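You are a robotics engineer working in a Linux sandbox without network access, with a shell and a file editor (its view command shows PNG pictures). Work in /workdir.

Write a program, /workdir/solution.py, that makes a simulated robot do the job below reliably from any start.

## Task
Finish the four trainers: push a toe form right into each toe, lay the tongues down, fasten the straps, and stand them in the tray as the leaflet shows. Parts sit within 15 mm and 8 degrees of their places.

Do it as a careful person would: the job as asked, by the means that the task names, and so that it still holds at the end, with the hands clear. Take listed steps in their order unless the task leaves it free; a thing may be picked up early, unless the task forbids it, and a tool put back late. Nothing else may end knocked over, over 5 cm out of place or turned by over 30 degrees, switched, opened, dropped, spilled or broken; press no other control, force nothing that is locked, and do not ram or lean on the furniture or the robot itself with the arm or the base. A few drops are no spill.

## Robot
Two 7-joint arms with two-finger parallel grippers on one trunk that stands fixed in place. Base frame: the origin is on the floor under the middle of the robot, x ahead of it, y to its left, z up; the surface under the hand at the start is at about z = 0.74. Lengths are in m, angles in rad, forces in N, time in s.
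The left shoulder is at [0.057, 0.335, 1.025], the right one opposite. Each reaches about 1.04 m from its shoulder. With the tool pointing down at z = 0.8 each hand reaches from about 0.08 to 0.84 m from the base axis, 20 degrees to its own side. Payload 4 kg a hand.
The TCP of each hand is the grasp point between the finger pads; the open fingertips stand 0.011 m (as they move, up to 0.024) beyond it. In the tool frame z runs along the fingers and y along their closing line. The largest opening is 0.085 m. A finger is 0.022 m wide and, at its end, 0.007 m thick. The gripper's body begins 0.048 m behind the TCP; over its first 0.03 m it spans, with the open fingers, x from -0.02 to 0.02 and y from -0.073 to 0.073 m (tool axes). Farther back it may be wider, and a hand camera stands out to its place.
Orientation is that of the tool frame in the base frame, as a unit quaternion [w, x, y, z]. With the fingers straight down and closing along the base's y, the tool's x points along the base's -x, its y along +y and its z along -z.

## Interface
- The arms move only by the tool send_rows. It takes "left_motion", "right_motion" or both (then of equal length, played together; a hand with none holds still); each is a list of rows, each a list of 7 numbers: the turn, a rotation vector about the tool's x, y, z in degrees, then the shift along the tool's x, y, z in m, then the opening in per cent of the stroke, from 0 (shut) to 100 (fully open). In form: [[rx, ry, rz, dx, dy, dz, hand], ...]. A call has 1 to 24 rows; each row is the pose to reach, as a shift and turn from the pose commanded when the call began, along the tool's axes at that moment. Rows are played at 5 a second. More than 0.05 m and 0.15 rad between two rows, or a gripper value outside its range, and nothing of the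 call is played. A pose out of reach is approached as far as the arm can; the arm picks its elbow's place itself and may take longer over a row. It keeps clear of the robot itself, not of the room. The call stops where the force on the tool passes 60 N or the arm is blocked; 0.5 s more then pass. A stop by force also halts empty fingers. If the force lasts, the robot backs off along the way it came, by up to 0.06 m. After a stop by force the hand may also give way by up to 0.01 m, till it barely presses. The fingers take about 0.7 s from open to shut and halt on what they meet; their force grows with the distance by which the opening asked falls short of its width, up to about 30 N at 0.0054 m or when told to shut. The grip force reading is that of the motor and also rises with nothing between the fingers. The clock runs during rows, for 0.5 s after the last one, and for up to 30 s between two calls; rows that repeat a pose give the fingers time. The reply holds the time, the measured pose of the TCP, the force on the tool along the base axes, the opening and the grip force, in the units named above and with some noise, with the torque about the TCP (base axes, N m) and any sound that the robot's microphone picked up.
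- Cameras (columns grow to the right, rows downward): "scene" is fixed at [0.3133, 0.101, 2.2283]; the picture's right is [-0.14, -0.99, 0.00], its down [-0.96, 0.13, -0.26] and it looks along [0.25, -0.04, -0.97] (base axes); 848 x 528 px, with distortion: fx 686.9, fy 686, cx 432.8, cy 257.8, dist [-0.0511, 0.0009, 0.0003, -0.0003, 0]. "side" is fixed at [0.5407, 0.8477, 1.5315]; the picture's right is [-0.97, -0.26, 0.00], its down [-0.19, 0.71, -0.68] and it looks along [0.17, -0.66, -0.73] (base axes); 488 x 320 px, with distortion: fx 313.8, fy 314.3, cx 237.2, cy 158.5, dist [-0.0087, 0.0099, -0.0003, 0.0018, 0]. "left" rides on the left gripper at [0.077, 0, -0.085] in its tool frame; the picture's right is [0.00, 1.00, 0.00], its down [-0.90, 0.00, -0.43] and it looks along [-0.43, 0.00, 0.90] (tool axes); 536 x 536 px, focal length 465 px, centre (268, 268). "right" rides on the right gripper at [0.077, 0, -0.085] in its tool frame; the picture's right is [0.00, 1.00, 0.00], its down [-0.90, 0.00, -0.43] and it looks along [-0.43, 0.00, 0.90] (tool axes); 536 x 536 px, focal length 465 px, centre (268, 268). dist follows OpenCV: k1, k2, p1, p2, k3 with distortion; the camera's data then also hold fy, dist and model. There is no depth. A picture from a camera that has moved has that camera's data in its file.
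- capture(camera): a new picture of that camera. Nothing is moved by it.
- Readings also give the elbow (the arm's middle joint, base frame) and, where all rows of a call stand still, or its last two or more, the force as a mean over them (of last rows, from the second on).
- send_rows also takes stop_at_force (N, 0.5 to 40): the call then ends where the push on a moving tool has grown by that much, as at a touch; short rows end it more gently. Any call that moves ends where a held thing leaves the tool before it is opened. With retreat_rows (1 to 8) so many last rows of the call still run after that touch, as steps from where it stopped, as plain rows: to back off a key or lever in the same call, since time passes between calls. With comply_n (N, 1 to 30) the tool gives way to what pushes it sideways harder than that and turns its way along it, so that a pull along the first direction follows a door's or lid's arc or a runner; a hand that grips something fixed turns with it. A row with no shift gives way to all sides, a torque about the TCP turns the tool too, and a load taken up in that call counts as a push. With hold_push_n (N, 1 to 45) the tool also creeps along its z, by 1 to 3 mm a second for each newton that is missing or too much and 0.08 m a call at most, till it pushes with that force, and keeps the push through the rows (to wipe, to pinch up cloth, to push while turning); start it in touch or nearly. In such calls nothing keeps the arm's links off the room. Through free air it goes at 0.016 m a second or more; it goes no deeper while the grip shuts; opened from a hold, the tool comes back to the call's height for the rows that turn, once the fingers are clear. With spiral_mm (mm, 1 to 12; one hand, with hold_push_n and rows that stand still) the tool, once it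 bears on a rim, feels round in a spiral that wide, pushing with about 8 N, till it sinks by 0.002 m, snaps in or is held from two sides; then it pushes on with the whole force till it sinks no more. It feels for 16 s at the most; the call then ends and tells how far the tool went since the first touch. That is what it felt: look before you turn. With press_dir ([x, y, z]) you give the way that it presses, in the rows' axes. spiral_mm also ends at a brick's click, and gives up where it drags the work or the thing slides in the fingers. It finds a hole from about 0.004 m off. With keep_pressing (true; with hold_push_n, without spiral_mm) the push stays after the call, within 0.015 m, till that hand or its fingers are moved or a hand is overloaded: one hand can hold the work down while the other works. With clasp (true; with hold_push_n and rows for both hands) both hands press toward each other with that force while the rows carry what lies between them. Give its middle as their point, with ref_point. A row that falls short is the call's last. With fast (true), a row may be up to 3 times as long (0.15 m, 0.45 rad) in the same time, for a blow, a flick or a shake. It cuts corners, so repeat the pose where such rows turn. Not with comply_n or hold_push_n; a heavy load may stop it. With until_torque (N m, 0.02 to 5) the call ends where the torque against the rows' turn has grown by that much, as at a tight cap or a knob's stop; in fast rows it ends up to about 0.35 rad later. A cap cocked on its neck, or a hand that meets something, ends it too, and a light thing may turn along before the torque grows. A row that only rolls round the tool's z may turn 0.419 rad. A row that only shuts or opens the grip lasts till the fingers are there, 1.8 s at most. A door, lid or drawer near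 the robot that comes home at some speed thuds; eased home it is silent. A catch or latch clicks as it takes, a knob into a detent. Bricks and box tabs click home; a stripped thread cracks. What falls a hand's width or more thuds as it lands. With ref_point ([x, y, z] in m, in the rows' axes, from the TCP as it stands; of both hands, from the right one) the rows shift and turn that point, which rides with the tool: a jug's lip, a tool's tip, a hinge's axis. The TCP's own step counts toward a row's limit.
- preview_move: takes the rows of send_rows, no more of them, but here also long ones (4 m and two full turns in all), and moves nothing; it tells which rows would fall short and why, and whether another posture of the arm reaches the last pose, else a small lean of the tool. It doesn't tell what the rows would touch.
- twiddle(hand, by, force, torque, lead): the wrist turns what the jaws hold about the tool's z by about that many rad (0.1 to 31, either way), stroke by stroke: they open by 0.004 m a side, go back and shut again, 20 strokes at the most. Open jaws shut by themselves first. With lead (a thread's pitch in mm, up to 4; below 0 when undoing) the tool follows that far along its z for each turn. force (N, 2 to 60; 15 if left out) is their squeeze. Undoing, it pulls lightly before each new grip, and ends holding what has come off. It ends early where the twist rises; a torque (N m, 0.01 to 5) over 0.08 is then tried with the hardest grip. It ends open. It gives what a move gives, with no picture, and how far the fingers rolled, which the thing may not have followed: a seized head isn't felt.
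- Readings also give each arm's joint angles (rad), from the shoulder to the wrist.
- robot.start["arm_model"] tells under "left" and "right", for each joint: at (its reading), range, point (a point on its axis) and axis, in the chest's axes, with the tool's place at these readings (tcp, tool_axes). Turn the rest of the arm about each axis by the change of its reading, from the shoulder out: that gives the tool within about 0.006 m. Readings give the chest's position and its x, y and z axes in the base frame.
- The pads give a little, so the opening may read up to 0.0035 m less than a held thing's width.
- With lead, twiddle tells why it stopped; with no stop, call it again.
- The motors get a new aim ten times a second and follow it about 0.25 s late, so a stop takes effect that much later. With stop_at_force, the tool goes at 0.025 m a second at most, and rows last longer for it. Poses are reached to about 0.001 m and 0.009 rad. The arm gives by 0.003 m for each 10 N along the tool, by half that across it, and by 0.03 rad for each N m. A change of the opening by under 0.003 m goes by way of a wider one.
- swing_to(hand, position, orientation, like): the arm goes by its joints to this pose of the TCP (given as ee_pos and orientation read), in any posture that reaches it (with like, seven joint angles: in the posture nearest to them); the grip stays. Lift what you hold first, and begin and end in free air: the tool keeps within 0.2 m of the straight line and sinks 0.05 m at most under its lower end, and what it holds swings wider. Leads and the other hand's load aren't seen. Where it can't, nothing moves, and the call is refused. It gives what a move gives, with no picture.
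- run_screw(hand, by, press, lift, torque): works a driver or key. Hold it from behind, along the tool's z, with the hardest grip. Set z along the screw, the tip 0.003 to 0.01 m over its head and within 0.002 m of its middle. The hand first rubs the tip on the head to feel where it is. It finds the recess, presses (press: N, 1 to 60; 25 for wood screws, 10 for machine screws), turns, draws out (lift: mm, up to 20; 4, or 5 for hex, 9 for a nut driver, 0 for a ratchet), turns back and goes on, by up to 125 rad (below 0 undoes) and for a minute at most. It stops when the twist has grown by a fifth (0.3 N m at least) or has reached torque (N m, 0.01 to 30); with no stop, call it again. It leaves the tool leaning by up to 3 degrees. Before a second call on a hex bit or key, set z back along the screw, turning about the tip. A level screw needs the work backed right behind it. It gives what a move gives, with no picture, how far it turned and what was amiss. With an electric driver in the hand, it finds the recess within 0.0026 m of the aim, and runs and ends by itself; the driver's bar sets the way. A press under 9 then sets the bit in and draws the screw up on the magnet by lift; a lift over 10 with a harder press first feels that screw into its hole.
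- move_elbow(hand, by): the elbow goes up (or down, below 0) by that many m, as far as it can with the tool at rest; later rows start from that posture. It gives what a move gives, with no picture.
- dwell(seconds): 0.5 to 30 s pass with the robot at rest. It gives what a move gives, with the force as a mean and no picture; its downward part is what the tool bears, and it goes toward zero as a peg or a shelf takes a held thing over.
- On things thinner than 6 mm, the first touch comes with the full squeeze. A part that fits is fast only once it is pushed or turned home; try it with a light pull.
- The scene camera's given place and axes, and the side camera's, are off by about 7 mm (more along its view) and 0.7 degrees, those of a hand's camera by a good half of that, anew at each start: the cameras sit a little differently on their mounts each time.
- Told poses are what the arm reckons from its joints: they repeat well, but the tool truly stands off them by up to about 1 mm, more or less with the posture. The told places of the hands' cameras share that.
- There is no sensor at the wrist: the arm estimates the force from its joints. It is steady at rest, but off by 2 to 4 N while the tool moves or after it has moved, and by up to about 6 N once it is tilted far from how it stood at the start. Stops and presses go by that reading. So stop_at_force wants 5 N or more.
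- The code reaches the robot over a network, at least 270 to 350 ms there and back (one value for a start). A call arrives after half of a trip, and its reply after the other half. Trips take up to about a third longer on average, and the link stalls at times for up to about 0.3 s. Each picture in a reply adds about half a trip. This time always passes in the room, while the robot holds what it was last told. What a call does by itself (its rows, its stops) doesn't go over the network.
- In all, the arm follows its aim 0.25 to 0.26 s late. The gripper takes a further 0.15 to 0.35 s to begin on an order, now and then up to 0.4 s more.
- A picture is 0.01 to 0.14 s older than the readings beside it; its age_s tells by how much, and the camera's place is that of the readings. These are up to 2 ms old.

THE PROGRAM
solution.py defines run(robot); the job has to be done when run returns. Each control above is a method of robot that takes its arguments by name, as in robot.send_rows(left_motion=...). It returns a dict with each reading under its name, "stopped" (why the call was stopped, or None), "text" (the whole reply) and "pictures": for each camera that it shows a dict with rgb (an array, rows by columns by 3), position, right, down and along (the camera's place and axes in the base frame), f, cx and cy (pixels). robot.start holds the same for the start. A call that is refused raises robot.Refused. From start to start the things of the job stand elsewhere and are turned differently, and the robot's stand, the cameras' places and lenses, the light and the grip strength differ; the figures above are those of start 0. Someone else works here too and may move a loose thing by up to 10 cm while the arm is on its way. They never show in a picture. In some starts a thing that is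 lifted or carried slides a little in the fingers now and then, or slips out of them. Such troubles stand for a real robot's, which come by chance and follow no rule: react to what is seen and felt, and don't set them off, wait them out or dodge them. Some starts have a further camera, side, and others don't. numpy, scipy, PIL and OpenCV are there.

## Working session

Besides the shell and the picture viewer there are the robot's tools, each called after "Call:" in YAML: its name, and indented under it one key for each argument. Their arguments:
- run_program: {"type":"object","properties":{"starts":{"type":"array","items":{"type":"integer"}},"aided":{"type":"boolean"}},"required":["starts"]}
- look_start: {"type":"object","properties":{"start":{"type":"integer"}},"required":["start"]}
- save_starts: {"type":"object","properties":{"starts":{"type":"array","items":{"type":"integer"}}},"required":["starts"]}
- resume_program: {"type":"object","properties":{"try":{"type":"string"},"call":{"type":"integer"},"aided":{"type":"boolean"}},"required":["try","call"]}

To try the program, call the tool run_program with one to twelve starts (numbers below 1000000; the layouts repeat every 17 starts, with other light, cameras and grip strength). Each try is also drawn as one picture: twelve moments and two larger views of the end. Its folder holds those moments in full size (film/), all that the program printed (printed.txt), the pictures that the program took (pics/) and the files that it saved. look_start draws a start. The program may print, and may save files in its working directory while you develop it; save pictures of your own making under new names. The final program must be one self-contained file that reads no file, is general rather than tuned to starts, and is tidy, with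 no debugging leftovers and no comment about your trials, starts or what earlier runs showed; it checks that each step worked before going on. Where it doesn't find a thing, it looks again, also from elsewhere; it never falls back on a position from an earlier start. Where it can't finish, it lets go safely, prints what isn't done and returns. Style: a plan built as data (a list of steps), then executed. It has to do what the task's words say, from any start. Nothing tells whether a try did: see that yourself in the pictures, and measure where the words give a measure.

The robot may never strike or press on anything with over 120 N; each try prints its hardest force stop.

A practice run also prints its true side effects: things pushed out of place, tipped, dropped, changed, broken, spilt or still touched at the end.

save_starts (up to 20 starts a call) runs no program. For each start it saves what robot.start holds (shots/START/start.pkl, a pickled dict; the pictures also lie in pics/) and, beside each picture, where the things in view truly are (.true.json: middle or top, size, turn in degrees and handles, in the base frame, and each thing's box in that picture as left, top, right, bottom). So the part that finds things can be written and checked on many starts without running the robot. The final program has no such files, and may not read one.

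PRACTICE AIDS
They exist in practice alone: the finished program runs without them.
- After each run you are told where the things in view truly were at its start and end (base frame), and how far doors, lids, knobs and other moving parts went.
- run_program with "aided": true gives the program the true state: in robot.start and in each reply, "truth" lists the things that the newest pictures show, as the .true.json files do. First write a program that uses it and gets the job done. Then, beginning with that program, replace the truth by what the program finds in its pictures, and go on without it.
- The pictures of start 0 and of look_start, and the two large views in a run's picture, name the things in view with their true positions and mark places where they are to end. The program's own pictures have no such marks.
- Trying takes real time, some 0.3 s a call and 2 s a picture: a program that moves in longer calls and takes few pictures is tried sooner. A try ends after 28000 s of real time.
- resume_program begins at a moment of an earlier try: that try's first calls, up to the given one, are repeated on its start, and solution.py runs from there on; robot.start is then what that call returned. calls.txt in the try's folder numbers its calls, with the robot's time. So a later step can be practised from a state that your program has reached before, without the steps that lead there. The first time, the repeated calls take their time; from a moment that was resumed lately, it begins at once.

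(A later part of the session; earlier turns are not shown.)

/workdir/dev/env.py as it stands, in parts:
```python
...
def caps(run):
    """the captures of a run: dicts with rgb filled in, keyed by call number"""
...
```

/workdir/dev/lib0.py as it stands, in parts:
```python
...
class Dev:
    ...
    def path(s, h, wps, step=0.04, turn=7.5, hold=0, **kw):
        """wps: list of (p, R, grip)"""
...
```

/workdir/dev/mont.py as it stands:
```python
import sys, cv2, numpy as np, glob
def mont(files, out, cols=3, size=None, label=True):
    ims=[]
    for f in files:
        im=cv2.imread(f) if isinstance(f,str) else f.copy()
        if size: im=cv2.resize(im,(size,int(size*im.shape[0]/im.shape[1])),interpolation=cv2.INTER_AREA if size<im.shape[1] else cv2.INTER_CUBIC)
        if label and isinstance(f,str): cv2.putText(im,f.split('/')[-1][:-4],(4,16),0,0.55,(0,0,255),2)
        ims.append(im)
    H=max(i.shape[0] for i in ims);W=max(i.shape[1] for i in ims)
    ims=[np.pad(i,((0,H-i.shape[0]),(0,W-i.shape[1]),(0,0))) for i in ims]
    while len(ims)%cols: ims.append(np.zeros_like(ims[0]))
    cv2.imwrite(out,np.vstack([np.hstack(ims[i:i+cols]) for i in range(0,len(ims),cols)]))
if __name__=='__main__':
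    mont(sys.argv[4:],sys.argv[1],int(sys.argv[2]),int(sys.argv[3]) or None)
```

```bash
cd /workdir && for f in build.sh log.py x2.py x3.py xs.sh x0.py x1.py p.sh d.sh ed.py env.py show.py plantest.py planall.sh; do echo "=== $f"; cat dev/$f; done
```

```text
=== build.sh
#!/bin/bash
# build.sh [log] : concatenates src/ into solution.py, with the development logging if asked
cd /workdir; cat src/*.py > solution.py; for x in "$@"; do cat dev/$x.py >> solution.py; done; python3 -c "import ast;ast.parse(open('solution.py').read())" && wc -l solution.py
=== log.py


# ======================= development logging (not part of the solution) =======================
import pickle as _pk, copy as _cp, time as _tm, traceback as _tb, sys as _sys
class _Spy:
    def __init__(s, r): s.r = r; s.start = r.start; s.Refused = r.Refused; s.n = 0; s.t = 0; s.truth = []; s.prev = {}; s.worker = None; s.hold = (None,); s.setbacks = 0
    def __getattr__(s, name):
        f = getattr(s.r, name)
        def call(**kw):
            s.n += 1
            try: rep = f(**kw)
            except s.r.Refused as e:
                print(f'   #{s.n} REFUSED {name} {e}'); raise
            s.t = rep.get('t', s.t)
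            if rep.get('truth'): s.truth = rep['truth']; s.watch()
            odd = [l for l in rep['text'].split('\n') if l and not l.startswith(('left_', 'right_', 'chest', 't:', 'stops so')) and 'joints allow' not in l]
            if name != 'capture' and (odd or rep['stopped']):
                h = kw.get('hand') or ('left' if 'left_motion' in kw else 'right')
                print(f'   #{s.n} {name}', ' | '.join(odd)[:260], rep[h + '_contact_force'])
            if name != 'capture' and s.worker and s.truth and hasattr(s.worker, 'bench'):
                try: s.detail(name, kw, rep)
                except Exception as e: print('LOG', repr(e))
            if name == 'capture':
                w = s.worker; h = [h for h in w.hands if h.side == kw['camera']][0]
                stack = [f.name for f in _tb.extract_stack()][::-1]
                tag = '<'.join(n for n in stack[1:stack.index('run')] if n not in ('capture', 'picture', 'call', 'show', 'wrapper', '<listcomp>', '<genexpr>'))
                dump = lambda t: (type(t).__name__, dict(vars(t)))
                _pk.dump(dict(tag=tag, t=s.t, shot={k: v for k, v in rep['pictures'][h.side].items() if k != 'rgb'}, side=h.side, mount=h.mount, gap=h.gap, load=dump(h.load) if h.load else None, things=[dump(t) for t in w.bench.things()], truth=s.truth), open(f'cap_{s.n:03d}.pkl', 'wb'))
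            return rep
        return call
    def detail(s, name, kw, rep):
        side = kw.get('hand') or ('left' if 'left_motion' in kw else 'right'); h = [h for h in s.worker.hands if h.side == side][0]
        w, x, y, z = rep[side + '_orientation']; T = pose(rep[side + '_ee_pos'], Rotation.from_quat((x, y, z, w)).as_matrix())
        stack = [f for f in _tb.extract_stack() if hasattr(Worker, f.name)]
        out = f'#{s.n} t{s.t:.0f} {stack[-1].name}:{stack[-1].lineno} {side[0]} {np.round(T[:3,3],3)} g{1000*rep[side + "_finger_gap"]:.1f} F{rep[side + "_contact_force"]}'
        near = sorted((t for t in s.truth if 'yaw' in t and t['name'] != 'pair tray'), key=lambda t: math.dist(t['centre'], T[:3, 3]))
        if h.load:
            want = 'toe form' if isinstance(h.load, Form) else str(h.load); P = T @ h.load.pose
            t = [t for t in near if t['name'] == want]
            if t:
                t = t[0]; off = np.round(1000 * carry(inverse(P), t['centre']) - (0, 0, 20 if want == 'toe form' else 53)); tilt = t['tilt'] - math.degrees(math.acos(min(1, P[2, 2])))
                out += f' inhand {off} dtilt {tilt:.0f} dyaw {wrapped(t["yaw"] + 90 - heading(P)):.0f}'
                key = np.r_[off, tilt / 2]
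                if s.hold[0] is not h.load: s.hold = (h.load, np.zeros(4))
                if np.abs(key - s.hold[1]).max() > 4: print('      INHAND', out); s.hold = (h.load, key)
        shoe = [t for t in near if t['name'].endswith('trainer')]
        if shoe and math.dist(shoe[0]['centre'], T[:3, 3]) < 0.16:
            k = [k for k in s.worker.bench.shoes if str(k) == shoe[0]['name']]
            if k: out += ' | ' + s.about(k[0])
        open('detail.txt', 'a').write(out + '\n')
    def watch(s):
        k = 0
        for t in s.truth:
            if 'yaw' not in t: continue
            key = t['name']
            if key == 'toe form':
                key += str(k); k += 1
                if sum(u['name'] == 'toe form' for u in s.truth) < 4: continue
            p = np.array(t['centre']); q = s.prev.get(key); s.prev[key] = p
            if q is not None and np.linalg.norm(p - q) > 0.006 and q[2] < 0.80 and p[2] < 0.80 and not any(h.load and math.dist(h.pose[:3, 3], q) < 0.07 for h in s.worker.hands):
                print(f'      #{s.n} TRUE MOVE {key} {q} -> {p} yaw {t["yaw"]} tilt {t["tilt"]}')
    def about(s, thing):
        name = {'form': 'toe form', 'tray': 'pair tray'}.get(str(thing), str(thing))
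        out = f'{thing} ({thing.pose[0,3]:.3f},{thing.pose[1,3]:.3f},{heading(thing.pose):.0f})'
        ts = [t for t in s.truth if t['name'] == name]
        if not ts: return out
        t = min(ts, key=lambda t: math.dist(t['centre'][:2], thing.pose[:2, 3])); T = level(*t['centre'][:2], t['yaw'] + 90, 0.74)
        out += ' err(%.1f,%.1f,%.1f) z%.3f tilt%s' % (*(thing.pose[:2, 3] - T[:2, 3]) * 1000, wrapped(heading(thing.pose) - heading(T)), t['foot_top_z'][0], t['tilt'])
        if isinstance(thing, Shoe):
            out += ' T/S ' + str([k['now'] for part in ('tongue', 'strap') for k in s.truth if k['name'] == name[:-7] + part])
            for f in s.truth:
                if f['name'] == 'toe form' and math.dist(f['centre'], t['centre']) < 0.075:
                    out += f" form {np.round(carry(inverse(T), f['centre']) * 1000)} tilt {f['tilt']}"
        return out
def _wrap(name, spy):
    f = getattr(Worker, name)
    def show(a):
        if isinstance(a, Motion):
            R = a.legs[0].goals[-1]; g = a.purpose[0] if isinstance(a.purpose, tuple) else a.purpose
            return f'[{a.hand.side} cost {a.cost:.1f} at {np.round(R[:3,3],3)} yaw {heading(R):.0f} tilt {math.degrees(math.acos(-R[2,2])):.0f} roll {math.degrees(math.asin(R[2,1])):.0f}]'
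        return getattr(a, 'side', None) if isinstance(a, Hand) else getattr(a, '__name__', str(a))
    def wrapper(self, *a, **k):
        if name not in ('look_at', 'inspect'): print(f'#{spy.n} t{spy.t:.0f} {name}', *[show(x) for x in a if not isinstance(x, np.ndarray)])
        r = f(self, *a, **k)
        if name == 'look_at': print(f'  #{spy.n} saw', spy.about(a[0]))
        if name == 'inspect': print('       state', a[0].shortfall, int(a[0].tongue_down), int(a[0].strapped))
        if name == 'recover':
            spy.setbacks = spy.setbacks + 1
            if spy.setbacks > 9: raise RuntimeError('too many setbacks')
        return r
    setattr(Worker, name, wrapper)
_run = run
def run(robot):
    spy = _Spy(robot); init = Worker.__init__
    def spied(self, r): spy.worker = self; init(self, r)
    Worker.__init__ = spied
    for n in ('look_at', 'inspect', 'pick_form', 'set_form_down', 'nudge_form', 'put_form_in', 'stroke', 'move_shoe', 'search', 'recover', 'read_label', 'right_shoe', 'right_form'):
        if hasattr(Worker, n): _wrap(n, spy)
    try: _run(spy)
    except Exception: print(_tb.format_exc())
    print('END', spy.n, 'calls', spy.t, 's; cpu', round(_tm.process_time()))
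    print('\n' * 2490)
=== x2.py


# ---- experiment: waist grip, steep entry, release at a lower dip
np.set_printoptions(precision=1, suppress=True, linewidth=200)
TAIL_GRIPS = [waist_grip(abs(pitch - 50) / 15, -7, pitch) for pitch in (50, 45, 40)]
NOMINAL_HOLD = Form(inverse(TAIL_GRIPS[0].tool))
def form_at(shoe, x, z, dip): return shoe.pose @ pose(mm(x, 0, z), turn('y', dip)) @ pose(mm(7, 0, -2.5))
def insertions(hand, shoe, load):
    P = lambda *a: form_at(shoe, *a) @ inverse(load.pose)
    yield motion(0, hand, [Leg([P(-90, 192, 58), P(-72, 162, 58)], WAIST, shoe, load), Leg([P(-30, 95, 58)], WAIST, shoe)])
def _state(hand, shoe):
    tr = hand.robot.truth; t = [t for t in tr if t['name'] == str(shoe)][0]; T = level(*t['centre'][:2], t['yaw'] + 90, 0.74)
    f = min((f for f in tr if f['name'] == 'toe form'), key=lambda f: math.dist(f['centre'], np.array(t['centre']) + (0, 0, .03)))
    c = carry(inverse(T), f['centre']) * 1000; d = carry(inverse(shoe.pose), t['centre']) * 1000
    col = [round(k['now']) for k in tr if k['name'].startswith(str(shoe)[:-7]) and 'collar' in k['name']]
    return c, f['tilt'], '(%.0f,%.0f,%.0f t%d y%.0f c%s s%.0f,%.0f g%.0f)' % (*c, f['tilt'], wrapped(f['yaw'] + 90 - heading(T)), '/'.join(map(str, col)), d[0], d[1], hand.gap * 1000)
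_count = [0]
def put_form_in(self, shoe):
    hand = require(self.best(insertions, shoe, NOMINAL_HOLD), 'reach').hand
    self.fetch_form(hand, TAIL_GRIPS)
    _, (hover, *legs) = self.begin(self.best(insertions, shoe, hand.load, hands=[hand]), 'reach')
    hand.must_move(hover); hand.feel_hold()
    k = _count[0]; _count[0] += 1
    try: variant(self, hand, shoe, k, lambda w: print('  X', w, _state(hand, shoe)[2]))
    finally: hand.load, shoe.shortfall = None, math.inf
    self.rise(hand)
Worker.put_form_in = put_form_in
def _run(robot):
    worker = Worker(robot); worker.survey()
    for step in make_plan(worker)[:4]:
        for _ in range(4):
            try:
                worker.bench.missing.clear()
                if step.shoe.shortfall is None: worker.look_at(step.shoe); worker.fill(step.shoe)
            except Setback as e: print(e); worker.recover()
=== x3.py
def variant(W, hand, shoe, k, say):
    P = lambda *a: form_at(shoe, *a) @ inverse(hand.load.pose)
    tip = lambda x, z, p=0, y=0: shoe.pose @ fingertips((x, y, z), aim(pitch=p), hand.asked_gap)
    def go(*p):
        ok = hand.move([tip(*p)], 0.005, touch=9); at = carry(inverse(shoe.pose) @ hand.pose, (0, 0, finger_reach(hand.gap))) * 1000
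        say('%d/%d' % p[:2] + ('' if ok else '!%.0f/%.0f' % (at[0], at[2])))
    hand.move([P(-30, 95, 58), P(-30.5, 92.5, 52), P(-33.5, 92.5, 47)], 0.005, touch=8)
    hand.load = None; hand.set_gap(0.064); say(f'V{k}')
    hand.move([tip(-47.5, 121, 3)], 0.008); hand.set_gap(0.038)
    y = (0, 0, 3, -4)[k]
    hand.move([tip(-38, 102, 3, y)], 0.005, touch=10); go(-35, 88, 8, y)
    if k == 0:
        for p in ((-30, 80, 12), (-24, 72, 15), (-16, 64, 15), (-8, 58, 15)): go(*p)
    elif k in (1, 2):
        hand.move([tip(-55, 90)], 0.008); hand.set_gap(0.026)
        for p in ((-58, 80), (-35, 74), (-55, 72), (-58, 52), (-35, 50), (-15, 50)): go(*p)
    hand.move([shifted(hand.asked_pose, z=0.06)], 0.008); hand.set_gap(0); say('up')
    t = [t for t in hand.robot.truth if t['name'] == str(shoe)][0]; shoe.pose = level(*t['centre'][:2], t['yaw'] + 90, 0.74)
    hand.move([tip(-80, 130)])
    for p in ((-80, 87), (-75, 82), (-75, 55), (2, 50)):
        if k == 3 or p[0] > 0: go(*p)
        else: hand.move([tip(*p)], 0.005, touch=9)
    if k == 1:
        t = [t for t in hand.robot.truth if t['name'] == str(shoe)][0]; shoe.pose = level(*t['centre'][:2], t['yaw'] + 90, 0.74)
        for x in (-79, -82, -86):
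            hand.move([shifted(hand.asked_pose, z=0.03), tip(-70, 115), tip(x, 115)], 0.01); go(x, 55)
    hand.move([shifted(hand.asked_pose, z=0.03)], 0.01)
=== xs.sh
#!/bin/bash
for d in /workdir/runs/$1_start*; do echo "== ${d##*start}"; grep -E '^  X|Traceback|Error' $d/printed.txt | sed 's/^  X //' | tr '\n' ' ' | sed -E 's/ ([A-Z][-0-9,]+ )/\n\1/g'; echo; done
=== x0.py


# ================= experiment base =================
_ARM = {'left': {'at': [-0.57561, 0.56165, -1.17914, 1.59453, 0.52849, 1.34443, 2.47069], 'range': [[-3.05433, 3.05433], [-2.19911, 2.19911], [-3.05433, 3.05433], [0.03491, 2.53073], [-3.05433, 3.05433], [-2.04204, 2.04204], [-3.05433, 3.05433]], 'point': [[0.06, 0.33, -0.1284], [0.0571, 0.3345, 0.0], [0.1476, 0.4008, 0.1781], [0.2387, 0.4571, 0.3593], [0.395, 0.326, 0.3159], [0.4757, 0.2616, 0.2922], [0.4757, 0.2613, 0.1248]], 'axis': [[0.0, 0.0, -1.0], [-0.5444, 0.8388, 0.0], [0.4467, 0.2899, 0.8464], [0.4484, 0.7461, -0.4922], [0.7634, -0.6062, -0.2233], [0.6217, 0.7832, -0.0008], [0.0004, -0.0013, -1.0]], 'slides': [False, False, False, False, False, False, False], 'tcp': [0.4757, 0.2611, -0.0173], 'tool_axes': [[-1.0, 0.0001, -0.0004], [0.0001, 1.0, -0.0013], [0.0004, -0.0013, -1.0]]}, 'right': {'at': [-0.02723, 0.55519, -0.70023, 1.28439, 0.34872, 1.42087, 2.49146], 'range': [[-3.05433, 3.05433], [-2.19911, 2.19911], [-3.05433, 3.05433], [0.03491, 2.53073], [-3.05433, 3.05433], [-2.04204, 2.04204], [-3.05433, 3.05433]], 'point': [[0.06, -0.33, -0.1284], [0.0599, -0.3354, 0.0], [0.1705, -0.3448, 0.1788], [0.278, -0.3428, 0.3597], [0.4391, -0.2134, 0.3314], [0.5225, -0.1501, 0.3158], [0.5226, -0.1494, 0.1484]], 'axis': [[0.0, 0.0, 1.0], [0.0272, 0.9996, 0.0], [-0.5269, 0.0143, -0.8498], [-0.5266, 0.7793, 0.3396], [-0.7888, -0.5969, 0.1466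], [-0.6032, 0.7976, 0.0018], [-0.0012, -0.0031, 1.0]], 'slides': [False, False, False, False, False, False, False], 'tcp': [0.5228, -0.149, 0.0063], 'tool_axes': [[-1.0, 0.0027, -0.0012], [0.0027, 1.0, 0.0031], [0.0012, 0.0031, -1.0]]}}
np.set_printoptions(precision=1, suppress=True, linewidth=200)
import traceback as _tb
class Spy:
    def __init__(s, r):
        s.r = r; s.start = dict(r.start); s.start.setdefault('arm_model', _ARM); s.Refused = r.Refused; s.n = 0; s.truth = s.start.get('truth', []); s.rep = s.start
    def __getattr__(s, name):
        f = getattr(s.r, name)
        def call(**kw):
            s.n += 1; rep = f(**kw)
            if name != 'capture': s.rep = rep
            if rep.get('truth'): s.truth = rep['truth']
            if rep['stopped']: print('   #%d STOP' % s.n, str(rep['stopped'])[:70])
            return rep
        return call
    def named(s, name): return [t for t in s.truth if t['name'] == name]
    def frame(s, t): return level(*t['centre'][:2], t['yaw'] + 90, 0.74)
    def form_near(s, p): return min(s.named('toe form'), key=lambda t: math.dist(t['centre'], p))
    def part(s, shoe, name):
        t = s.named(shoe[:-7] + name); return t[0]['now'] if t else -99
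    def state(s, shoe, T0, hand):
        t = s.named(shoe)[0]; T = s.frame(t); f = s.form_near(np.array(t['centre']) + (0, 0, 0.03))
        return 'shoe d%s y%.0f t%d | form %s t%d y%.0f | col %.0f %.0f str %.0f ton %.0f | F%s g%.1f' % (carry(inverse(T0), t['centre'])[:2].round(3) * 1000, wrapped(heading(T) - heading(T0)), t['tilt'],
            (carry(inverse(T), f['centre']) * 1000).round(), f['tilt'], wrapped(f['yaw'] + 90 - heading(T)), s.part(shoe, 'inner collar'), s.part(shoe, 'outer collar'), s.part(shoe, 'strap'), s.part(shoe, 'tongue'), s.rep[hand.side + '_contact_force'], hand.gap * 1000)
def truth_worker(spy):
    W = Worker(spy); B = W.bench; spy.capture(camera='scene'); refresh(W, spy); return W
def refresh(W, spy):
    B = W.bench; P = lambda t: level(*t['centre'][:2], t['yaw'] + 90, t['foot_top_z'][0])
    for t in spy.truth:
        if t['name'].endswith('trainer'):
            old = [s for s in B.shoes if str(s) == t['name']]
            if old: old[0].pose = P(t)
            else: B.shoes.append(Shoe(P(t), t['name'].split()[0], 1 if 'right' in t['name'] else -1))
    B.forms = [Form(P(t)) for t in spy.named('toe form') if t['foot_top_z'][0] < 0.75]
    if spy.named('pair tray'): B.tray = Tray(P(spy.named('pair tray')[0]))
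    B.table = Table(0.486 if B.tray.pose[0, 3] < 0.675 else 0.536, -0.482, 0.782)
def run(robot):
    spy = Spy(robot)
    try: experiment(spy)
    except Exception: print(_tb.format_exc())
    print('\n' * 2490)
=== x1.py
def experiment(spy):
    W = truth_worker(spy); B = W.bench; W.glance = lambda *a: None
    for s in B.shoes: s.shortfall = 20
    get = lambda n: [s for s in B.shoes if str(s) == n][0]
    short = lambda name, T0, hand: ' | '.join(spy.state(name, T0, hand).split(' | ')[:2]).replace('. ', ' ').replace('  ', ' ')
    name = 'blue right trainer'; shoe = get(name); T0 = shoe.pose
    hand, (lead, *_) = W.begin(W.best(form_pushes, shoe), ''); hand.move(lead)
    tip = lambda x, y, z: spy.frame(spy.named(name)[0]) @ fingertips((x, y, z), aim())
    hand.move([tip(-60, 0, 50)], 0.005, touch=9); print('A start', short(name, T0, hand))
    for y, z, step in ((0, 50, 0.005), (4, 50, 0.005), (-4, 50, 0.005), (0, 40, 0.005), (0, 50, 0.03)):
        f = spy.form_near(T0[:3, 3]); x = 1000 * carry(inverse(spy.frame(spy.named(name)[0])), f['centre'])[0]
        if x > 48: break
        hand.move([tip(x - 78, y, z)], 0.008); hand.move([tip(x - 60, y, z)], step); print(y, z, step, short(name, T0, hand))
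    hand.move([tip(-45, 0, 55), tip(-45, 0, 130)], 0.012); refresh(W, spy)
    for name in ('blue left trainer',):
        shoe = get(name); T0 = shoe.pose
        def tips(hand, shoe):
            for grip in SHOE_GRIPS:
                way = [shoe.pose @ pose(mm(110, 0, 12), turn('y', a)) @ pose(mm(-110, 0, 0)) @ grip.tool for a in (0, 15, 20, 25, 30, 35, 40, 45)]
                way = [hand.arm.drawn_in(shifted(w, *(-shoe.pose[:2, 0] * 0.012 * k))) for k, w in enumerate(way)]
                b = shoe.pose @ grip.tool
                yield motion(grip.cost, hand, [Leg([over(hand, b, 0.06)], grip.opening, shoe), Leg([b], grip.opening, shoe), Leg(way, grip.width)], grip)
        ch = W.best(tips, shoe)
        if not ch: print(name, 'no way'); continue
        hand, (hover, down, way, leave) = W.begin(ch, ''); hand.move(hover); hand.move(down, 0.005, touch=12); hand.set_gap(0)
        print(name, 'cost %.1f pitch %.0f' % (ch.cost, math.degrees(math.asin(ch.purpose.tool[0, 2]))), short(name, T0, hand))
        for w in way:
            hand.move([w], 0.015); S = hand.pose @ inverse(ch.purpose.tool); f = spy.form_near(carry(S, mm(0, 0, 45))); t = spy.named(name)[0]
            print('  tilt', t['tilt'], (1000 * carry(inverse(S), t['centre'])).round(), (1000 * carry(inverse(S), f['centre'])).round(), 'g%.1f' % (1000 * hand.gap))
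        hand.move(way[::-1], 0.015); hand.move(down, 0.005, touch=7); hand.set_gap(0.085); hand.move(hover); print('  end', short(name, T0, hand))
=== p.sh
#!/bin/bash
# p.sh run [from] [to]
cut -c1-400 /workdir/runs/$1/printed.txt | sed 's/the force on the tool changed by as much as was asked; the commanded pose now lies on the row.s line, as far along as the tool got/TOUCH/; s/; the commanded pose is now the measured one//; s/ trainer//g; s/send_rows stopped in //; s/ z0.740 tilt0//' | grep -v '^ *\.*$' | sed -z 's/\n *state/ =/g' | sed -n "${2:-1},${3:-\$}p" | cut -c1-200
=== d.sh
#!/bin/bash
# d.sh run from to : detail lines
awk -v a=$2 -v b=$3 '{n=substr($1,2)+0; if(n>=a&&n<=b) print}' /workdir/runs/$1/detail.txt | sed -E 's/ trainer \([^)]*\)//; s/ z0.740 tilt0//; s/ +/ /g; s/\. / /g; s/\.\]/]/g'
=== ed.py
def sub(p,a,b,cnt=1):
    p='/workdir/'+p; s=open(p).read(); assert a in s,(p,a); open(p,'w').write(s.replace(a,b,cnt))
def between(p,a,b,new):
    p='/workdir/'+p; s=open(p).read(); i=s.index(a); j=s.index(b,i) if b else len(s); open(p,'w').write(s[:i]+new+s[j:])
G,SH,V,A,PL,M,B,W,PN=['src/%s.py'%n for n in '1_geometry 2_shapes 3_vision 4_arms 5_planner 6_motions 7_bench 8_worker 9_plan'.split()]
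=== env.py
"""loads the parts in src/ as one module namespace, for offline tests"""
import glob,sys,pickle,json,time
sys.path.insert(0,'/workdir/dev')
exec(compile(''.join(open(f).read() for f in sorted(glob.glob('/workdir/src/*.py'))),'solution','exec'))
from mont import mont
np.set_printoptions(precision=3,suppress=True,linewidth=220)
def true_pose(t): return level(t['centre'][0],t['centre'][1],t['yaw']+90,t['foot_top_z'][0])
def overlay(P,rgb,things):
    im=rgb[:,:,::-1].copy()
    for t in things:
        if t is None: continue
        c=P.draw(t); c[c==1]=0
        e=(c!=np.roll(c,1,0))|(c!=np.roll(c,1,1)); im[e]=(0,0,255)
    return im
class FakeRobot:
    class Refused(Exception): pass
    def __init__(s,start): s.start=start
def layout(s):
    T={}
    for f in sorted(glob.glob(f'/workdir/shots/{s}/pics/*.true.json')):
        j=json.load(open(f)); j=j['things'] if isinstance(j,dict) and 'things' in j else j
        for t in j:
            if 'yaw' in t: T[(t['name'],round(t['centre'][0],2),round(t['centre'][1],2))]=t
    T=list(T.values())
    shoes=[Shoe(true_pose(t),t['name'].split()[0],1 if 'right' in t['name'] else -1) for t in T if t['name'].endswith('trainer')]
    forms=[Form(true_pose(t)) for t in T if t['name']=='toe form']
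    tray=[Tray(true_pose(t)) for t in T if 'tray' in t['name']][0]
    R=FakeRobot(pickle.load(open(f'/workdir/shots/{s}/start.pkl','rb')))
    return R,shoes,forms,tray,Table(0.486 if tray.pose[0,3]<0.675 else 0.536,-0.482,0.782)
def caps(run):
    """the captures of a run: dicts with rgb filled in, keyed by call number"""
    fs=sorted(glob.glob(f'/workdir/runs/{run}/cap_*.pkl'),key=lambda f:int(f.split('_')[-1][:-4]))
    ps=sorted((p for p in glob.glob(f'/workdir/runs/{run}/pics/*.png') if '/000_' not in p),key=lambda p:int(p.split('/')[-1].split('_')[0]))
    out={}
    for f,p in zip(fs,ps):
        d=pickle.load(open(f,'rb')); [v.pop('filled',0) for k,v in d['things']]; d['png']=p; out[int(f.split('_')[-1][:-4])]=d
    assert len(fs)==len(ps),(len(fs),len(ps))
    return out
def rgb_of(d): return cv2.imread(d['png'])[:,:,::-1].copy()
def pic_of(d): return Picture(dict(d['shot'],rgb=rgb_of(d)),d['mount'],d['gap'])
def worker_at(run,n):
    d=caps(run)[n]; s=int(run.split('start')[1])%17
    R,shoes,forms,tray,table=layout(s); W=Worker(R); B=W.bench; B.table=table
    for k,v in d['things']:
        t=globals()[k](**v)
        if k=='Shoe': B.shoes.append(t)
        elif k=='Form': B.forms.append(t)
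        elif k=='Tray': B.tray=t
        else: B.leaflet=t
    return W,B,d
def desc(t): return f'{t} ({t.pose[0,3]:.3f},{t.pose[1,3]:.3f},{t.pose[2,3]:.3f},{heading(t.pose):.0f})'
=== show.py
import sys; sys.path.insert(0,'/workdir/dev')
from env import *
# show.py cols size run:n,n,n run:n ...
ims=[]
for a in sys.argv[3:]:
    run,ns=a.split(':'); C=caps(run)
    for n in ns.split(','):
        im=cv2.imread(C[int(n)]['png']); cv2.putText(im,f'{run[4:]} #{n}',(5,20),0,0.7,(0,0,255),2); ims.append(cv2.resize(im,(int(sys.argv[2]),)*2,interpolation=cv2.INTER_AREA))
c=int(sys.argv[1]); ims+=[np.zeros_like(ims[0])]*(-len(ims)%c)
cv2.imwrite('/workdir/v/show.png',np.vstack([np.hstack(ims[i:i+c]) for i in range(0,len(ims),c)]))
=== plantest.py
import sys; sys.path.insert(0,'/workdir/dev')
from env import *
c=lambda m: ' - ' if m is None else f'{m.hand.side[0]}{m.cost:.1f}'
for s in map(int,sys.argv[1:]):
    R,shoes,forms,tray,table=layout(s); W=Worker(R); B=W.bench; B.table,B.shoes,B.forms,B.tray=table,shoes,forms,tray
    B.leaflet=Leaflet(pickle.load(open('/workdir/dev/leaflets.pkl','rb'))[s]); B.leaflet.pose[0,3]=max(B.leaflet.pose[0,3],0.915)
    o=[]; t0=time.time()
    W.look_at=lambda t:None
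    def pick(f,m): o.append('P'+c(m)); B.forms.remove(f)
    def down(m): o.append('D'+c(m)); B.forms.append(Form(m.purpose))
    def nudge(f,m): o.append('N'+c(m)+f'({apart(f.pose,m.purpose)[1]:.0f})'); f.pose=m.purpose
    def mv(sh,m): o.append('M'+c(m)+f'[{m.purpose[0].width*1000:.0f},{apart(sh.pose,m.purpose[1])[0]*1000:.0f},h{(m.legs[3].goals[0][2,3]-m.legs[1].goals[0][2,3])*1000:.0f}]'); sh.pose=m.purpose[1]
    W.pick_form,W.set_form_down,W.nudge_form,W.move_shoe=pick,down,nudge,mv
    plan=make_plan(W)
    for st in plan[:4]:
      try:
        W.make_room(st.shoe); W.fetch_form(W.best(insertions,st.shoe,NOMINAL_HOLD).hand,[g for g in TAIL_GRIPS if W.best(insertions,st.shoe,Form(inverse(g.tool)))]); o.append('|')
      except Setback as e: o.append('FAIL '+str(e)+str([desc(f) for f in B.forms]))
    t1=time.time()
    for sh in shoes: sh.shortfall=0; sh.tongue_down=sh.strapped=True
    for st in plan[-4:]:
        while not W.stands_in_bay(st.shoe): W.put_in_tray(st.shoe)
    print(s,' '.join(o),f'{t1-t0:.0f}s {time.time()-t1:.0f}s',flush=True)
=== planall.sh
#!/bin/bash
cd /workdir; export OMP_NUM_THREADS=1 OPENBLAS_NUM_THREADS=1
echo ${@:-$(seq 0 16)} | tr ' ' '\n' | xargs -P2 -I{} sh -c 'python3 dev/plantest.py {} 2>&1 | tail -1' | sort -n
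```

View /workdir/start0/pics/000_scene.png

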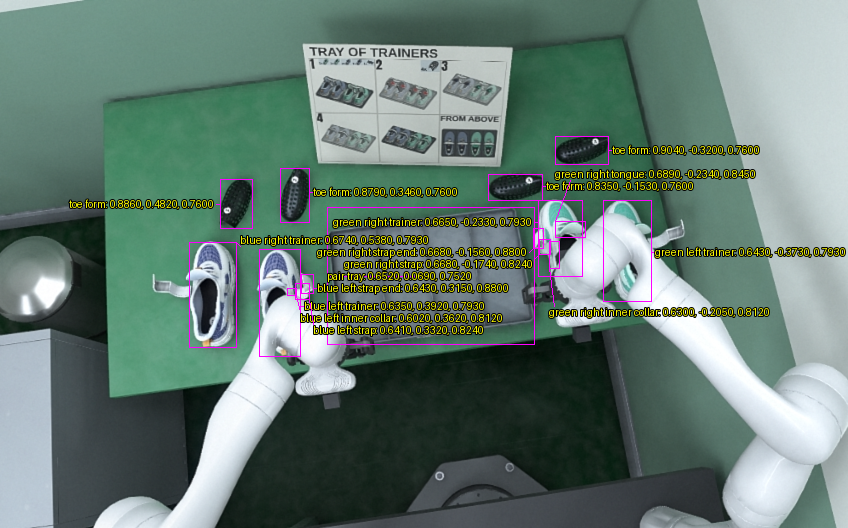

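```bash
cd /workdir && ls runs | tail -50 && ls runs/021_start105 | head -20 && ls runs/021_start105/film && dev/xs.sh 020 && dev/xs.sh 021
```

```text
002_start0
003_start0
004_start9
005_start5
006_start5
007_start5
008_start10
008_start12
008_start21
008_start24
008_start32
008_start40
009_start1
009_start12
009_start6
009_start7
010_start7
011_start7
012_start12
013_start12
014_start12
015_start12
016_start12
017_start1
017_start12
018_start1
018_start12
019_start100
019_start101
019_start102
019_start104
019_start105
019_start107
019_start111
019_start12
020_start104
020_start105
021_start104
021_start105
022_start105
023_start105
calls.txt
cap_005.pkl
cap_007.pkl
cap_009.pkl
cap_012.pkl
cap_014.pkl
cap_016.pkl
cap_019.pkl
cap_021.pkl
cap_023.pkl
cap_025.pkl
cap_028.pkl
cap_030.pkl
cap_032.pkl
cap_034.pkl
cap_036.pkl
cap_039.pkl
cap_041.pkl
cap_045.pkl
cap_057.pkl
00_0s.png
01_33s.png
02_66s.png
03_110s.png
04_142s.png
05_181s.png
06_225s.png
07_280s.png
08_353s.png
09_438s.png
10_541s.png
11_649s.png
== 104
D40 down (-10,2,98 t58 y0 c13/6 s-1,-2 g56) turn (-19,-1,101 t41 y0 c12/10 s-1,1 g56) open (-20,-1,100 t41 y0 c11/11 s-1,1 g64) fork (-19,-1,100 t41 y0 c11/11 s-1,1 g41) 102 (-12,-0,87 t40 y0 c12/9 s4,0 g39) 89 (-7,-1,56 t17 y0 c0/0 s4,0 g38) 85 (-6,-1,56 t17 y0 c0/0 s4,0 g38) away (-6,-1,56 t17 y0 c0/0 s4,0 g46) push (42,-2,43 t0 y0 c0/0 s29,1 g0)
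D33 down (-10,1,99 t57 y0 c10/8 s-1,-1 g57) turn (-25,1,104 t33 y0 c11/11 s-1,-1 g57) open (-25,1,104 t33 y0 c11/11 s-1,-1 g64) fork (-25,1,104 t33 y0 c11/11 s-1,-1 g40) 102 (-16,1,91 t37 y0 c15/14 s9,-1 g40) 89 (-11,1,58 t19 y1 c0/0 s9,-1 g38) 85 (-11,1,58 t19 y1 c0/0 s9,-1 g38) away (-11,1,57 t19 y1 c0/0 s9,-1 g46) push (50,1,43 t1 y0 c0/0 s21,-2 g0)
D46 down (-11,1,99 t58 y0 c14/6 s-1,-1 g56) turn (-16,1,100 t46 y1 c12/10 s-1,0 g56) open (-16,-0,100 t47 y1 c11/10 s-1,0 g64) fork (-16,-0,100 t46 y1 c11/11 s-1,0 g41) 102 (-9,-0,85 t44 y1 c8/9 s-1,0 g40) 89 (-5,0,75 t38 y1 c3/4 s-1,0 g39) 85 (-2,1,71 t38 y1 c2/0 s-1,0 g38) away (-10,-1,57 t18 y0 c0/0 s-1,0 g46) push (50,1,43 t1 y-1 c0/0 s20,0 g0)
D26 down (-10,1,98 t58 y0 c11/8 s-1,-1 g56) turn (-32,2,106 t26 y1 c12/10 s-1,-1 g56) open (-32,1,106 t25 y1 c11/10 s-1,-1 g64) fork (-31,1,106 t25 y1 c10/11 s-1,-1 g41) 102 (-28,0,102 t23 y1 c14/14 s24,-0 g41) 89 (-30,3,97 t19 y0 c27/15 s29,-2 g43) 85 (-30,5,95 t19 y-2 c28/15 s32,-3 g43) away (-30,5,95 t19 y-2 c28/15 s32,-3 g46) push (-30,5,95 t19 y-2 c28/16 s32,-3 g0) 
== 105
D40 down (-12,-1,101 t53 y0 c10/9 s-2,0 g57) turn (-23,-1,103 t36 y-1 c11/12 s-1,1 g56) open (-23,-1,103 t37 y-1 c11/12 s-1,1 g64) fork (-23,-1,103 t36 y-1 c11/12 s-1,1 g40) 102 (-9,3,50 t18 y1 c0/0 s2,1 g38) 89 (-9,3,50 t18 y1 c0/0 s2,1 g38) 85 (-9,3,50 t18 y1 c0/0 s2,1 g38) away (-9,3,50 t18 y1 c0/0 s2,1 g46) push (-11,3,51 t18 y1 c0/0 s2,-0 g0)
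D33 down (-10,1,100 t54 y0 c9/9 s-3,-0 g56) turn (-27,2,104 t32 y0 c10/11 s-2,-1 g56) open (-27,2,104 t32 y0 c11/11 s-2,-1 g64) fork (-26,2,104 t32 y0 c11/11 s-2,-1 g40) 102 (-8,1,84 t42 y1 c8/8 s0,-1 g38) 89 (-1,0,75 t44 y1 c2/1 s0,-1 g38) 85 (-8,1,57 t17 y-1 c0/0 s0,-1 g38) away (-8,1,57 t18 y-1 c0/0 s0,-1 g46) push (51,0,43 t1 y1 c0/0 s19,-1 g0)
D46 down (-11,0,98 t58 y0 c12/9 s-0,-1 g56) turn (-16,-0,99 t46 y0 c12/10 s-0,0 g56) open (-16,-1,99 t46 y0 c11/11 s-0,0 g64) fork (-16,-1,98 t46 y0 c11/11 s-0,0 g41) 102 (-2,-1,76 t47 y0 c2/2 s-0,0 g38) 89 (-8,-3,56 t16 y0 c0/0 s-0,0 g38) 85 (-8,-3,56 t16 y0 c0/1 s-0,0 g38) away (-7,-2,56 t17 y0 c0/0 s-0,0 g46) push (51,-0,43 t1 y-1 c0/0 s19,-1 g0)
D26 down (-11,-0,97 t58 y0 c12/8 s-0,-0 g56) turn (-30,0,105 t26 y0 c12/11 s-0,-0 g56) open (-28,0,108 t25 y5 c0/3 s-0,-0 g64) fork (-27,0,75 t75 y50 c0/0 s-0,-0 g38) 102 (-27,0,75 t73 y46 c0/0 s-0,-0 g38) 89 (-28,-1,70 t70 y35 c0/0 s-0,-0 g39) 85 (-25,0,69 t69 y33 c0/0 s-0,-0 g40) away (-26,0,67 t77 y48 c0/0 s-0,-0 g46) push (-26,0,66 t79 y51 c0/0 s-0,-0 g0) 
== 104
V0 (-15,-0,99 t47 y0 c11/10 s-1,0 g64) -35/88!-39/95 (-2,-2,55 t16 y0 c0/0 s-1,0 g38) -30/80!-32/88 (-2,-2,55 t16 y0 c2/0 s-1,0 g38) -24/72!-29/85 (-3,-2,55 t16 y0 c8/5 s-0,0 g38) -16/64!-29/85 (-3,-2,55 t16 y0 c9/4 s-0,0 g38) -8/58!-29/85 (-3,-1,55 t16 y0 c10/4 s0,-0 g38) up (-3,-1,55 t16 y0 c0/0 s0,-0 g0) 2/50 (42,-2,43 t0 y0 c0/0 s29,-0 g0)
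V1 (-15,1,99 t47 y1 c10/10 s0,-0 g65) -35/88 (0,-0,74 t42 y1 c4/0 s0,-0 g41) -58/80 (-14,1,71 t37 y0 c8/8 s-8,-1 g39) -35/74!-50/83 (-8,0,70 t35 y0 c9/7 s-5,-0 g39) -55/72!-50/83 (-8,0,71 t35 y0 c8/6 s-5,-0 g39) -58/52!-50/83 (-8,-1,70 t35 y0 c11/7 s-5,-0 g39) -35/50!-49/83 (-7,0,70 t35 y0 c9/7 s-5,-0 g39) -15/50!-46/83 (-6,-1,70 t35 y-1 c11/6 s-2,-0 g39) up (-11,1,109 t55 y-1 c8/8 s-7,-1 g34) 2/50!-73/112 (-26,2,103 t10 y0 c17/13 s0,0 g30) -79/55!-79/115 (-28,-1,110 t4 y-1 c0/0 s-2,1 g30) -82/55!-81/115 (-27,-2,109 t4 y-1 c0/0 s-5,2 g29) -86/55!-87/115 (-27,-2,109 t4 y0 c0/0 s-10,3 g29)
V2 (-16,-1,100 t47 y0 c11/11 s-1,1 g64) -35/88 (-1,1,73 t41 y-1 c6/0 s-1,1 g40) -58/80!-55/84 (-12,-1,58 t19 y-1 c0/0 s-3,0 g26) -35/74!-46/79 (-13,-2,58 t19 y0 c1/3 s2,1 g26) -55/72!-49/78 (-13,-2,59 t16 y-1 c6/4 s0,2 g26) -58/52!-49/77 (-13,-2,59 t14 y-1 c4/6 s0,2 g26) -35/50!-47/77 (-12,-2,58 t15 y-1 c10/5 s0,2 g26) -15/50!-46/77 (-11,-2,58 t16 y-1 c9/5 s-1,2 g26) up (-12,-3,58 t15 y-1 c0/0 s-1,2 g0) 2/50 (51,-0,43 t1 y-1 c0/0 s18,-1 g0)
V3 (-17,0,99 t47 y0 c11/10 s-0,-0 g64) -35/88!-37/89 (-20,7,51 t18 y4 c0/0 s-1,-1 g38) up (-20,7,51 t19 y4 c0/0 s-1,-1 g0) -80/87 (-20,7,51 t19 y4 c0/0 s0,0 g0) -75/82 (-20,7,51 t19 y4 c0/0 s0,0 g0) -75/55!-74/68 (-23,7,53 t19 y1 c0/0 s0,0 g0) 2/50!-67/68 (-22,7,52 t19 y1 c0/0 s0,1 g0) 
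== 105
V0 (-15,-1,100 t48 y0 c11/10 s-2,0 g64) -35/88 (-14,-0,58 t19 y1 c0/0 s2,0 g38) -30/80!-34/87 (-15,0,58 t19 y1 c0/0 s4,-0 g38) -24/72!-31/87 (-15,0,58 t20 y1 c0/0 s7,-0 g38) -16/64!-32/86 (-13,1,58 t20 y1 c0/0 s10,-0 g38) -8/58!-30/86 (-14,-0,58 t20 y1 c0/0 s13,0 g38) up (-14,-0,58 t20 y1 c0/0 s13,0 g0) 2/50!-68/69 (-22,5,53 t20 y-3 c0/0 s3,1 g0)
V1 (-15,1,99 t47 y0 c10/10 s-2,-1 g64) -35/88 (2,1,71 t39 y0 c1/0 s-2,-1 g38) -58/80 (-7,1,57 t16 y0 c0/0 s-2,-1 g26) -35/74!-49/79 (-7,1,57 t18 y0 c3/3 s2,-1 g26) -55/72!-52/78 (-7,1,56 t18 y0 c7/6 s-0,-1 g26) -58/52!-50/78 (-7,1,56 t18 y0 c5/7 s-0,-1 g26) -35/50!-49/78 (-6,1,56 t17 y0 c6/8 s-0,-1 g26) -15/50!-46/77 (-5,1,56 t17 y0 c8/6 s-0,-1 g26) up (-5,1,56 t17 y0 c0/0 s-1,-1 g0) 2/50 (29,2,42 t1 y1 c0/0 s38,0 g0) -79/55!-81/81 (29,2,42 t1 y1 c0/0 s-5,-1 g0) -82/55 (30,2,42 t1 y1 c0/0 s-6,0 g0) -86/55 (29,2,42 t1 y1 c0/0 s-7,0 g0)
V2 (-16,-0,99 t47 y0 c11/11 s-0,-1 g64) -35/88 (-13,-1,58 t19 y0 c0/0 s-0,-1 g38) -58/80 (-13,-1,58 t19 y0 c0/0 s-0,-1 g26) -35/74!-47/79 (-13,-1,58 t19 y-1 c4/3 s4,0 g26) -55/72!-49/78 (-13,-2,59 t16 y-1 c5/5 s3,1 g26) -58/52!-48/78 (-13,-2,59 t16 y-1 c5/5 s3,1 g26) -35/50!-46/78 (-13,-2,60 t14 y-1 c4/6 s6,1 g26) -15/50!-45/78 (-13,-2,60 t14 y-1 c4/6 s8,2 g26) up (-12,-2,58 t19 y-1 c0/0 s7,2 g0) 2/50 (51,-0,43 t1 y0 c0/0 s19,-1 g0)
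V3 (-16,1,100 t46 y1 c10/10 s-0,-1 g64) -35/88 (1,0,72 t40 y2 c8/0 s0,-2 g38) up (-16,7,51 t18 y4 c0/0 s0,-2 g0) -80/87 (-16,7,51 t18 y4 c0/0 s0,0 g0) -75/82 (-16,7,51 t18 y4 c0/0 s0,0 g0) -75/55!-76/68 (-19,7,52 t18 y2 c0/0 s0,0 g0) 2/50!-60/67 (-19,6,52 t18 y3 c3/0 s5,3 g0) 
```

```bash
cd /workdir && cat > /tmp/l.py <<'E'
import sys; sys.path.insert(0,'/workdir/dev')
from env import *
for run in sys.argv[1:]:
    C=caps(run)
    print(run,' '.join(f"{n}:{d['tag'].split('<')[0][:6]}" + ('' if d['tag'].count('<')<1 else '/'+d['tag'].split('<')[1][:5]) for n,d in C.items()))
E
python3 /tmp/l.py 021_start105 019_start104; ls runs/023_start105 runs/023_start105/film; ls v | head -50
```

```text
021_start105 5:survey/_run 7:survey/_run 9:survey/_run 12:survey/_run 14:survey/_run 16:survey/_run 19:survey/_run 21:survey/_run 23:survey/_run 25:survey/_run 28:survey/_run 30:survey/_run 32:survey/_run 34:survey/_run 36:read_l/surve 39:look_a/_run 41:look_a/fetch 45:glance/pick_ 57:look_a/fetch 61:glance/pick_ 76:look_a/fetch 80:glance/pick_ 108:look_a/_run 110:look_a/fetch 115:glance/nudge 122:look_a/fetch 126:glance/pick_ 164:look_a/_run 166:look_a/fetch 170:glance/pick_ 183:look_a/fetch 187:glance/pick_ 218:look_a/_run 220:look_a/fetch 225:glance/nudge 229:look_a/_run 231:look_a/fetch 233:look_a/fetch 238:glance/nudge 245:look_a/fetch 249:glance/pick_
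019_start104 5:survey 7:survey 9:survey 12:survey 14:survey 16:survey 18:read_l/surve 21:look_a/inspe 23:look_a/fetch 27:glance/pick_ 40:look_a/fetch 44:glance/pick_ 51:glance/put_f 60:look_a/inspe 64:glance/strok 71:look_a/inspe 73:look_a/inspe 75:look_a/fetch 80:glance/nudge 87:look_a/fetch 91:glance/pick_ 104:look_a/fetch 108:glance/pick_ 114:glance/put_f 123:look_a/inspe 127:glance/strok 132:look_a/inspe 136:glance/strok 141:look_a/inspe 145:glance/strok 150:look_a/inspe 154:glance/strok 159:look_a/inspe 163:glance/strok 168:look_a/inspe 172:glance/strok 177:look_a/inspe 180:look_a/inspe 182:look_a/fetch 186:glance/pick_ 193:glance/put_f 202:look_a/inspe 206:glance/strok 213:look_a/inspe 215:look_a/inspe 217:look_a/fetch 222:glance/nudge 229:look_a/fetch 233:glance/pick_ 246:look_a/fetch 250:glance/pick_ 257:glance/put_f 266:look_a/inspe 270:glance/strok 277:look_a/inspe 280:look_a/inspe 284:glance/strok 291:look_a/inspe 294:look_a/inspe 298:glance/strok 305:look_a/inspe 307:look_a/inspe 311:glance/strok 318:look_a/inspe 321:look_a/inspe 325:glance/strok 332:look_a/inspe 335:look_a/inspe 339:glance/strok 346:look_a/inspe 348:look_a/inspe 352:glance/strok 357:look_a/inspe 361:glance/strok 368:look_a/inspe 370:look_a/inspe 373:look_a/put_i 377:glance/move_ 388:look_a/inspe 390:look_a/inspe 393:look_a/put_i 397:glance/move_ 407:look_a/inspe 410:look_a/inspe 413:look_a/put_i 416:look_a/inspe 419:look_a/put_i 422:look_a/inspe 425:look_a/put_i 428:look_a/inspe 431:look_a/put_i 434:look_a/inspe 437:look_a/put_i 440:look_a/inspe 443:look_a/put_i 446:look_a/inspe 449:look_a/put_i 452:look_a/inspe
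runs/023_start105:
calls.txt
film
film.png
pics
printed.txt
solution.py

runs/023_start105/film:
00_650s.png
01_650s.png
02_653s.png
03_653s.png
04_653s.png
05_653s.png
06_690s.png
07_690s.png
08_690s.png
09_690s.png
10_714s.png
11_714s.png
a.png
b.png
c.png
lay.png
m0.png
m1.png
m2.png
show.png
```

```bash
cd /workdir && python3 dev/show.py 3 500 019_start104:21,60,64,123,127,71 && dev/p.sh 019_start104 | tail -32
```

```text
#419 t1002 move_shoe blue right None
blue right in its bay: found no way to move the blue right
#419 t1002 recover
  #422 saw blue right (0.667,0.541,-21) err(0.9,0.0,0.3) T/S [-0.0, -0.0] form [50.  0. 43.] tilt 1 = 2.0 1 1
  #425 saw tray (0.651,0.090,-1) err(0.3,0.7,0.0)
#425 t1019 move_shoe blue right None
blue right in its bay: found no way to move the blue right
#425 t1019 recover
  #428 saw blue right (0.666,0.541,-21) err(0.3,-0.2,0.4) T/S [-0.0, -0.0] form [50.  0. 43.] tilt 1 = 2.0 1 1
  #431 saw tray (0.651,0.090,-1) err(-0.2,0.7,0.0)
#431 t1036 move_shoe blue right None
blue right in its bay: found no way to move the blue right
#431 t1036 recover
  #434 saw blue right (0.666,0.541,-21) err(0.3,-0.2,0.4) T/S [-0.0, -0.0] form [50.  0. 43.] tilt 1 = 2.0 1 1
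  #437 saw tray (0.651,0.090,-1) err(-0.2,0.6,-0.1)
#437 t1053 move_shoe blue right None
blue right in its bay: found no way to move the blue right
#437 t1053 recover
  #440 saw blue right (0.666,0.541,-21) err(0.5,0.3,0.4) T/S [-0.0, -0.0] form [50.  0. 43.] tilt 1 = 2.0 1 1
  #443 saw tray (0.651,0.090,-1) err(-0.2,1.1,-0.1)
#443 t1070 move_shoe blue right None
blue right in its bay: found no way to move the blue right
#443 t1070 recover
  #446 saw blue right (0.667,0.541,-21) err(0.9,0.1,0.4) T/S [-0.0, -0.0] form [50.  0. 43.] tilt 1 = 2.0 1 1
  #449 saw tray (0.651,0.090,-1) err(-0.2,0.8,-0.0)
#449 t1087 move_shoe blue right None
blue right in its bay: found no way to move the blue right
#449 t1087 recover
  #452 saw blue right (0.666,0.541,-21) err(0.5,0.3,0.4) T/S [-0.0, -0.0] form [50.  0. 43.] tilt 1 = 2.0 1 1
not done: blue right in its bay
not done: blue left in its bay
END 453 calls 1100.4 s; cpu 48
```

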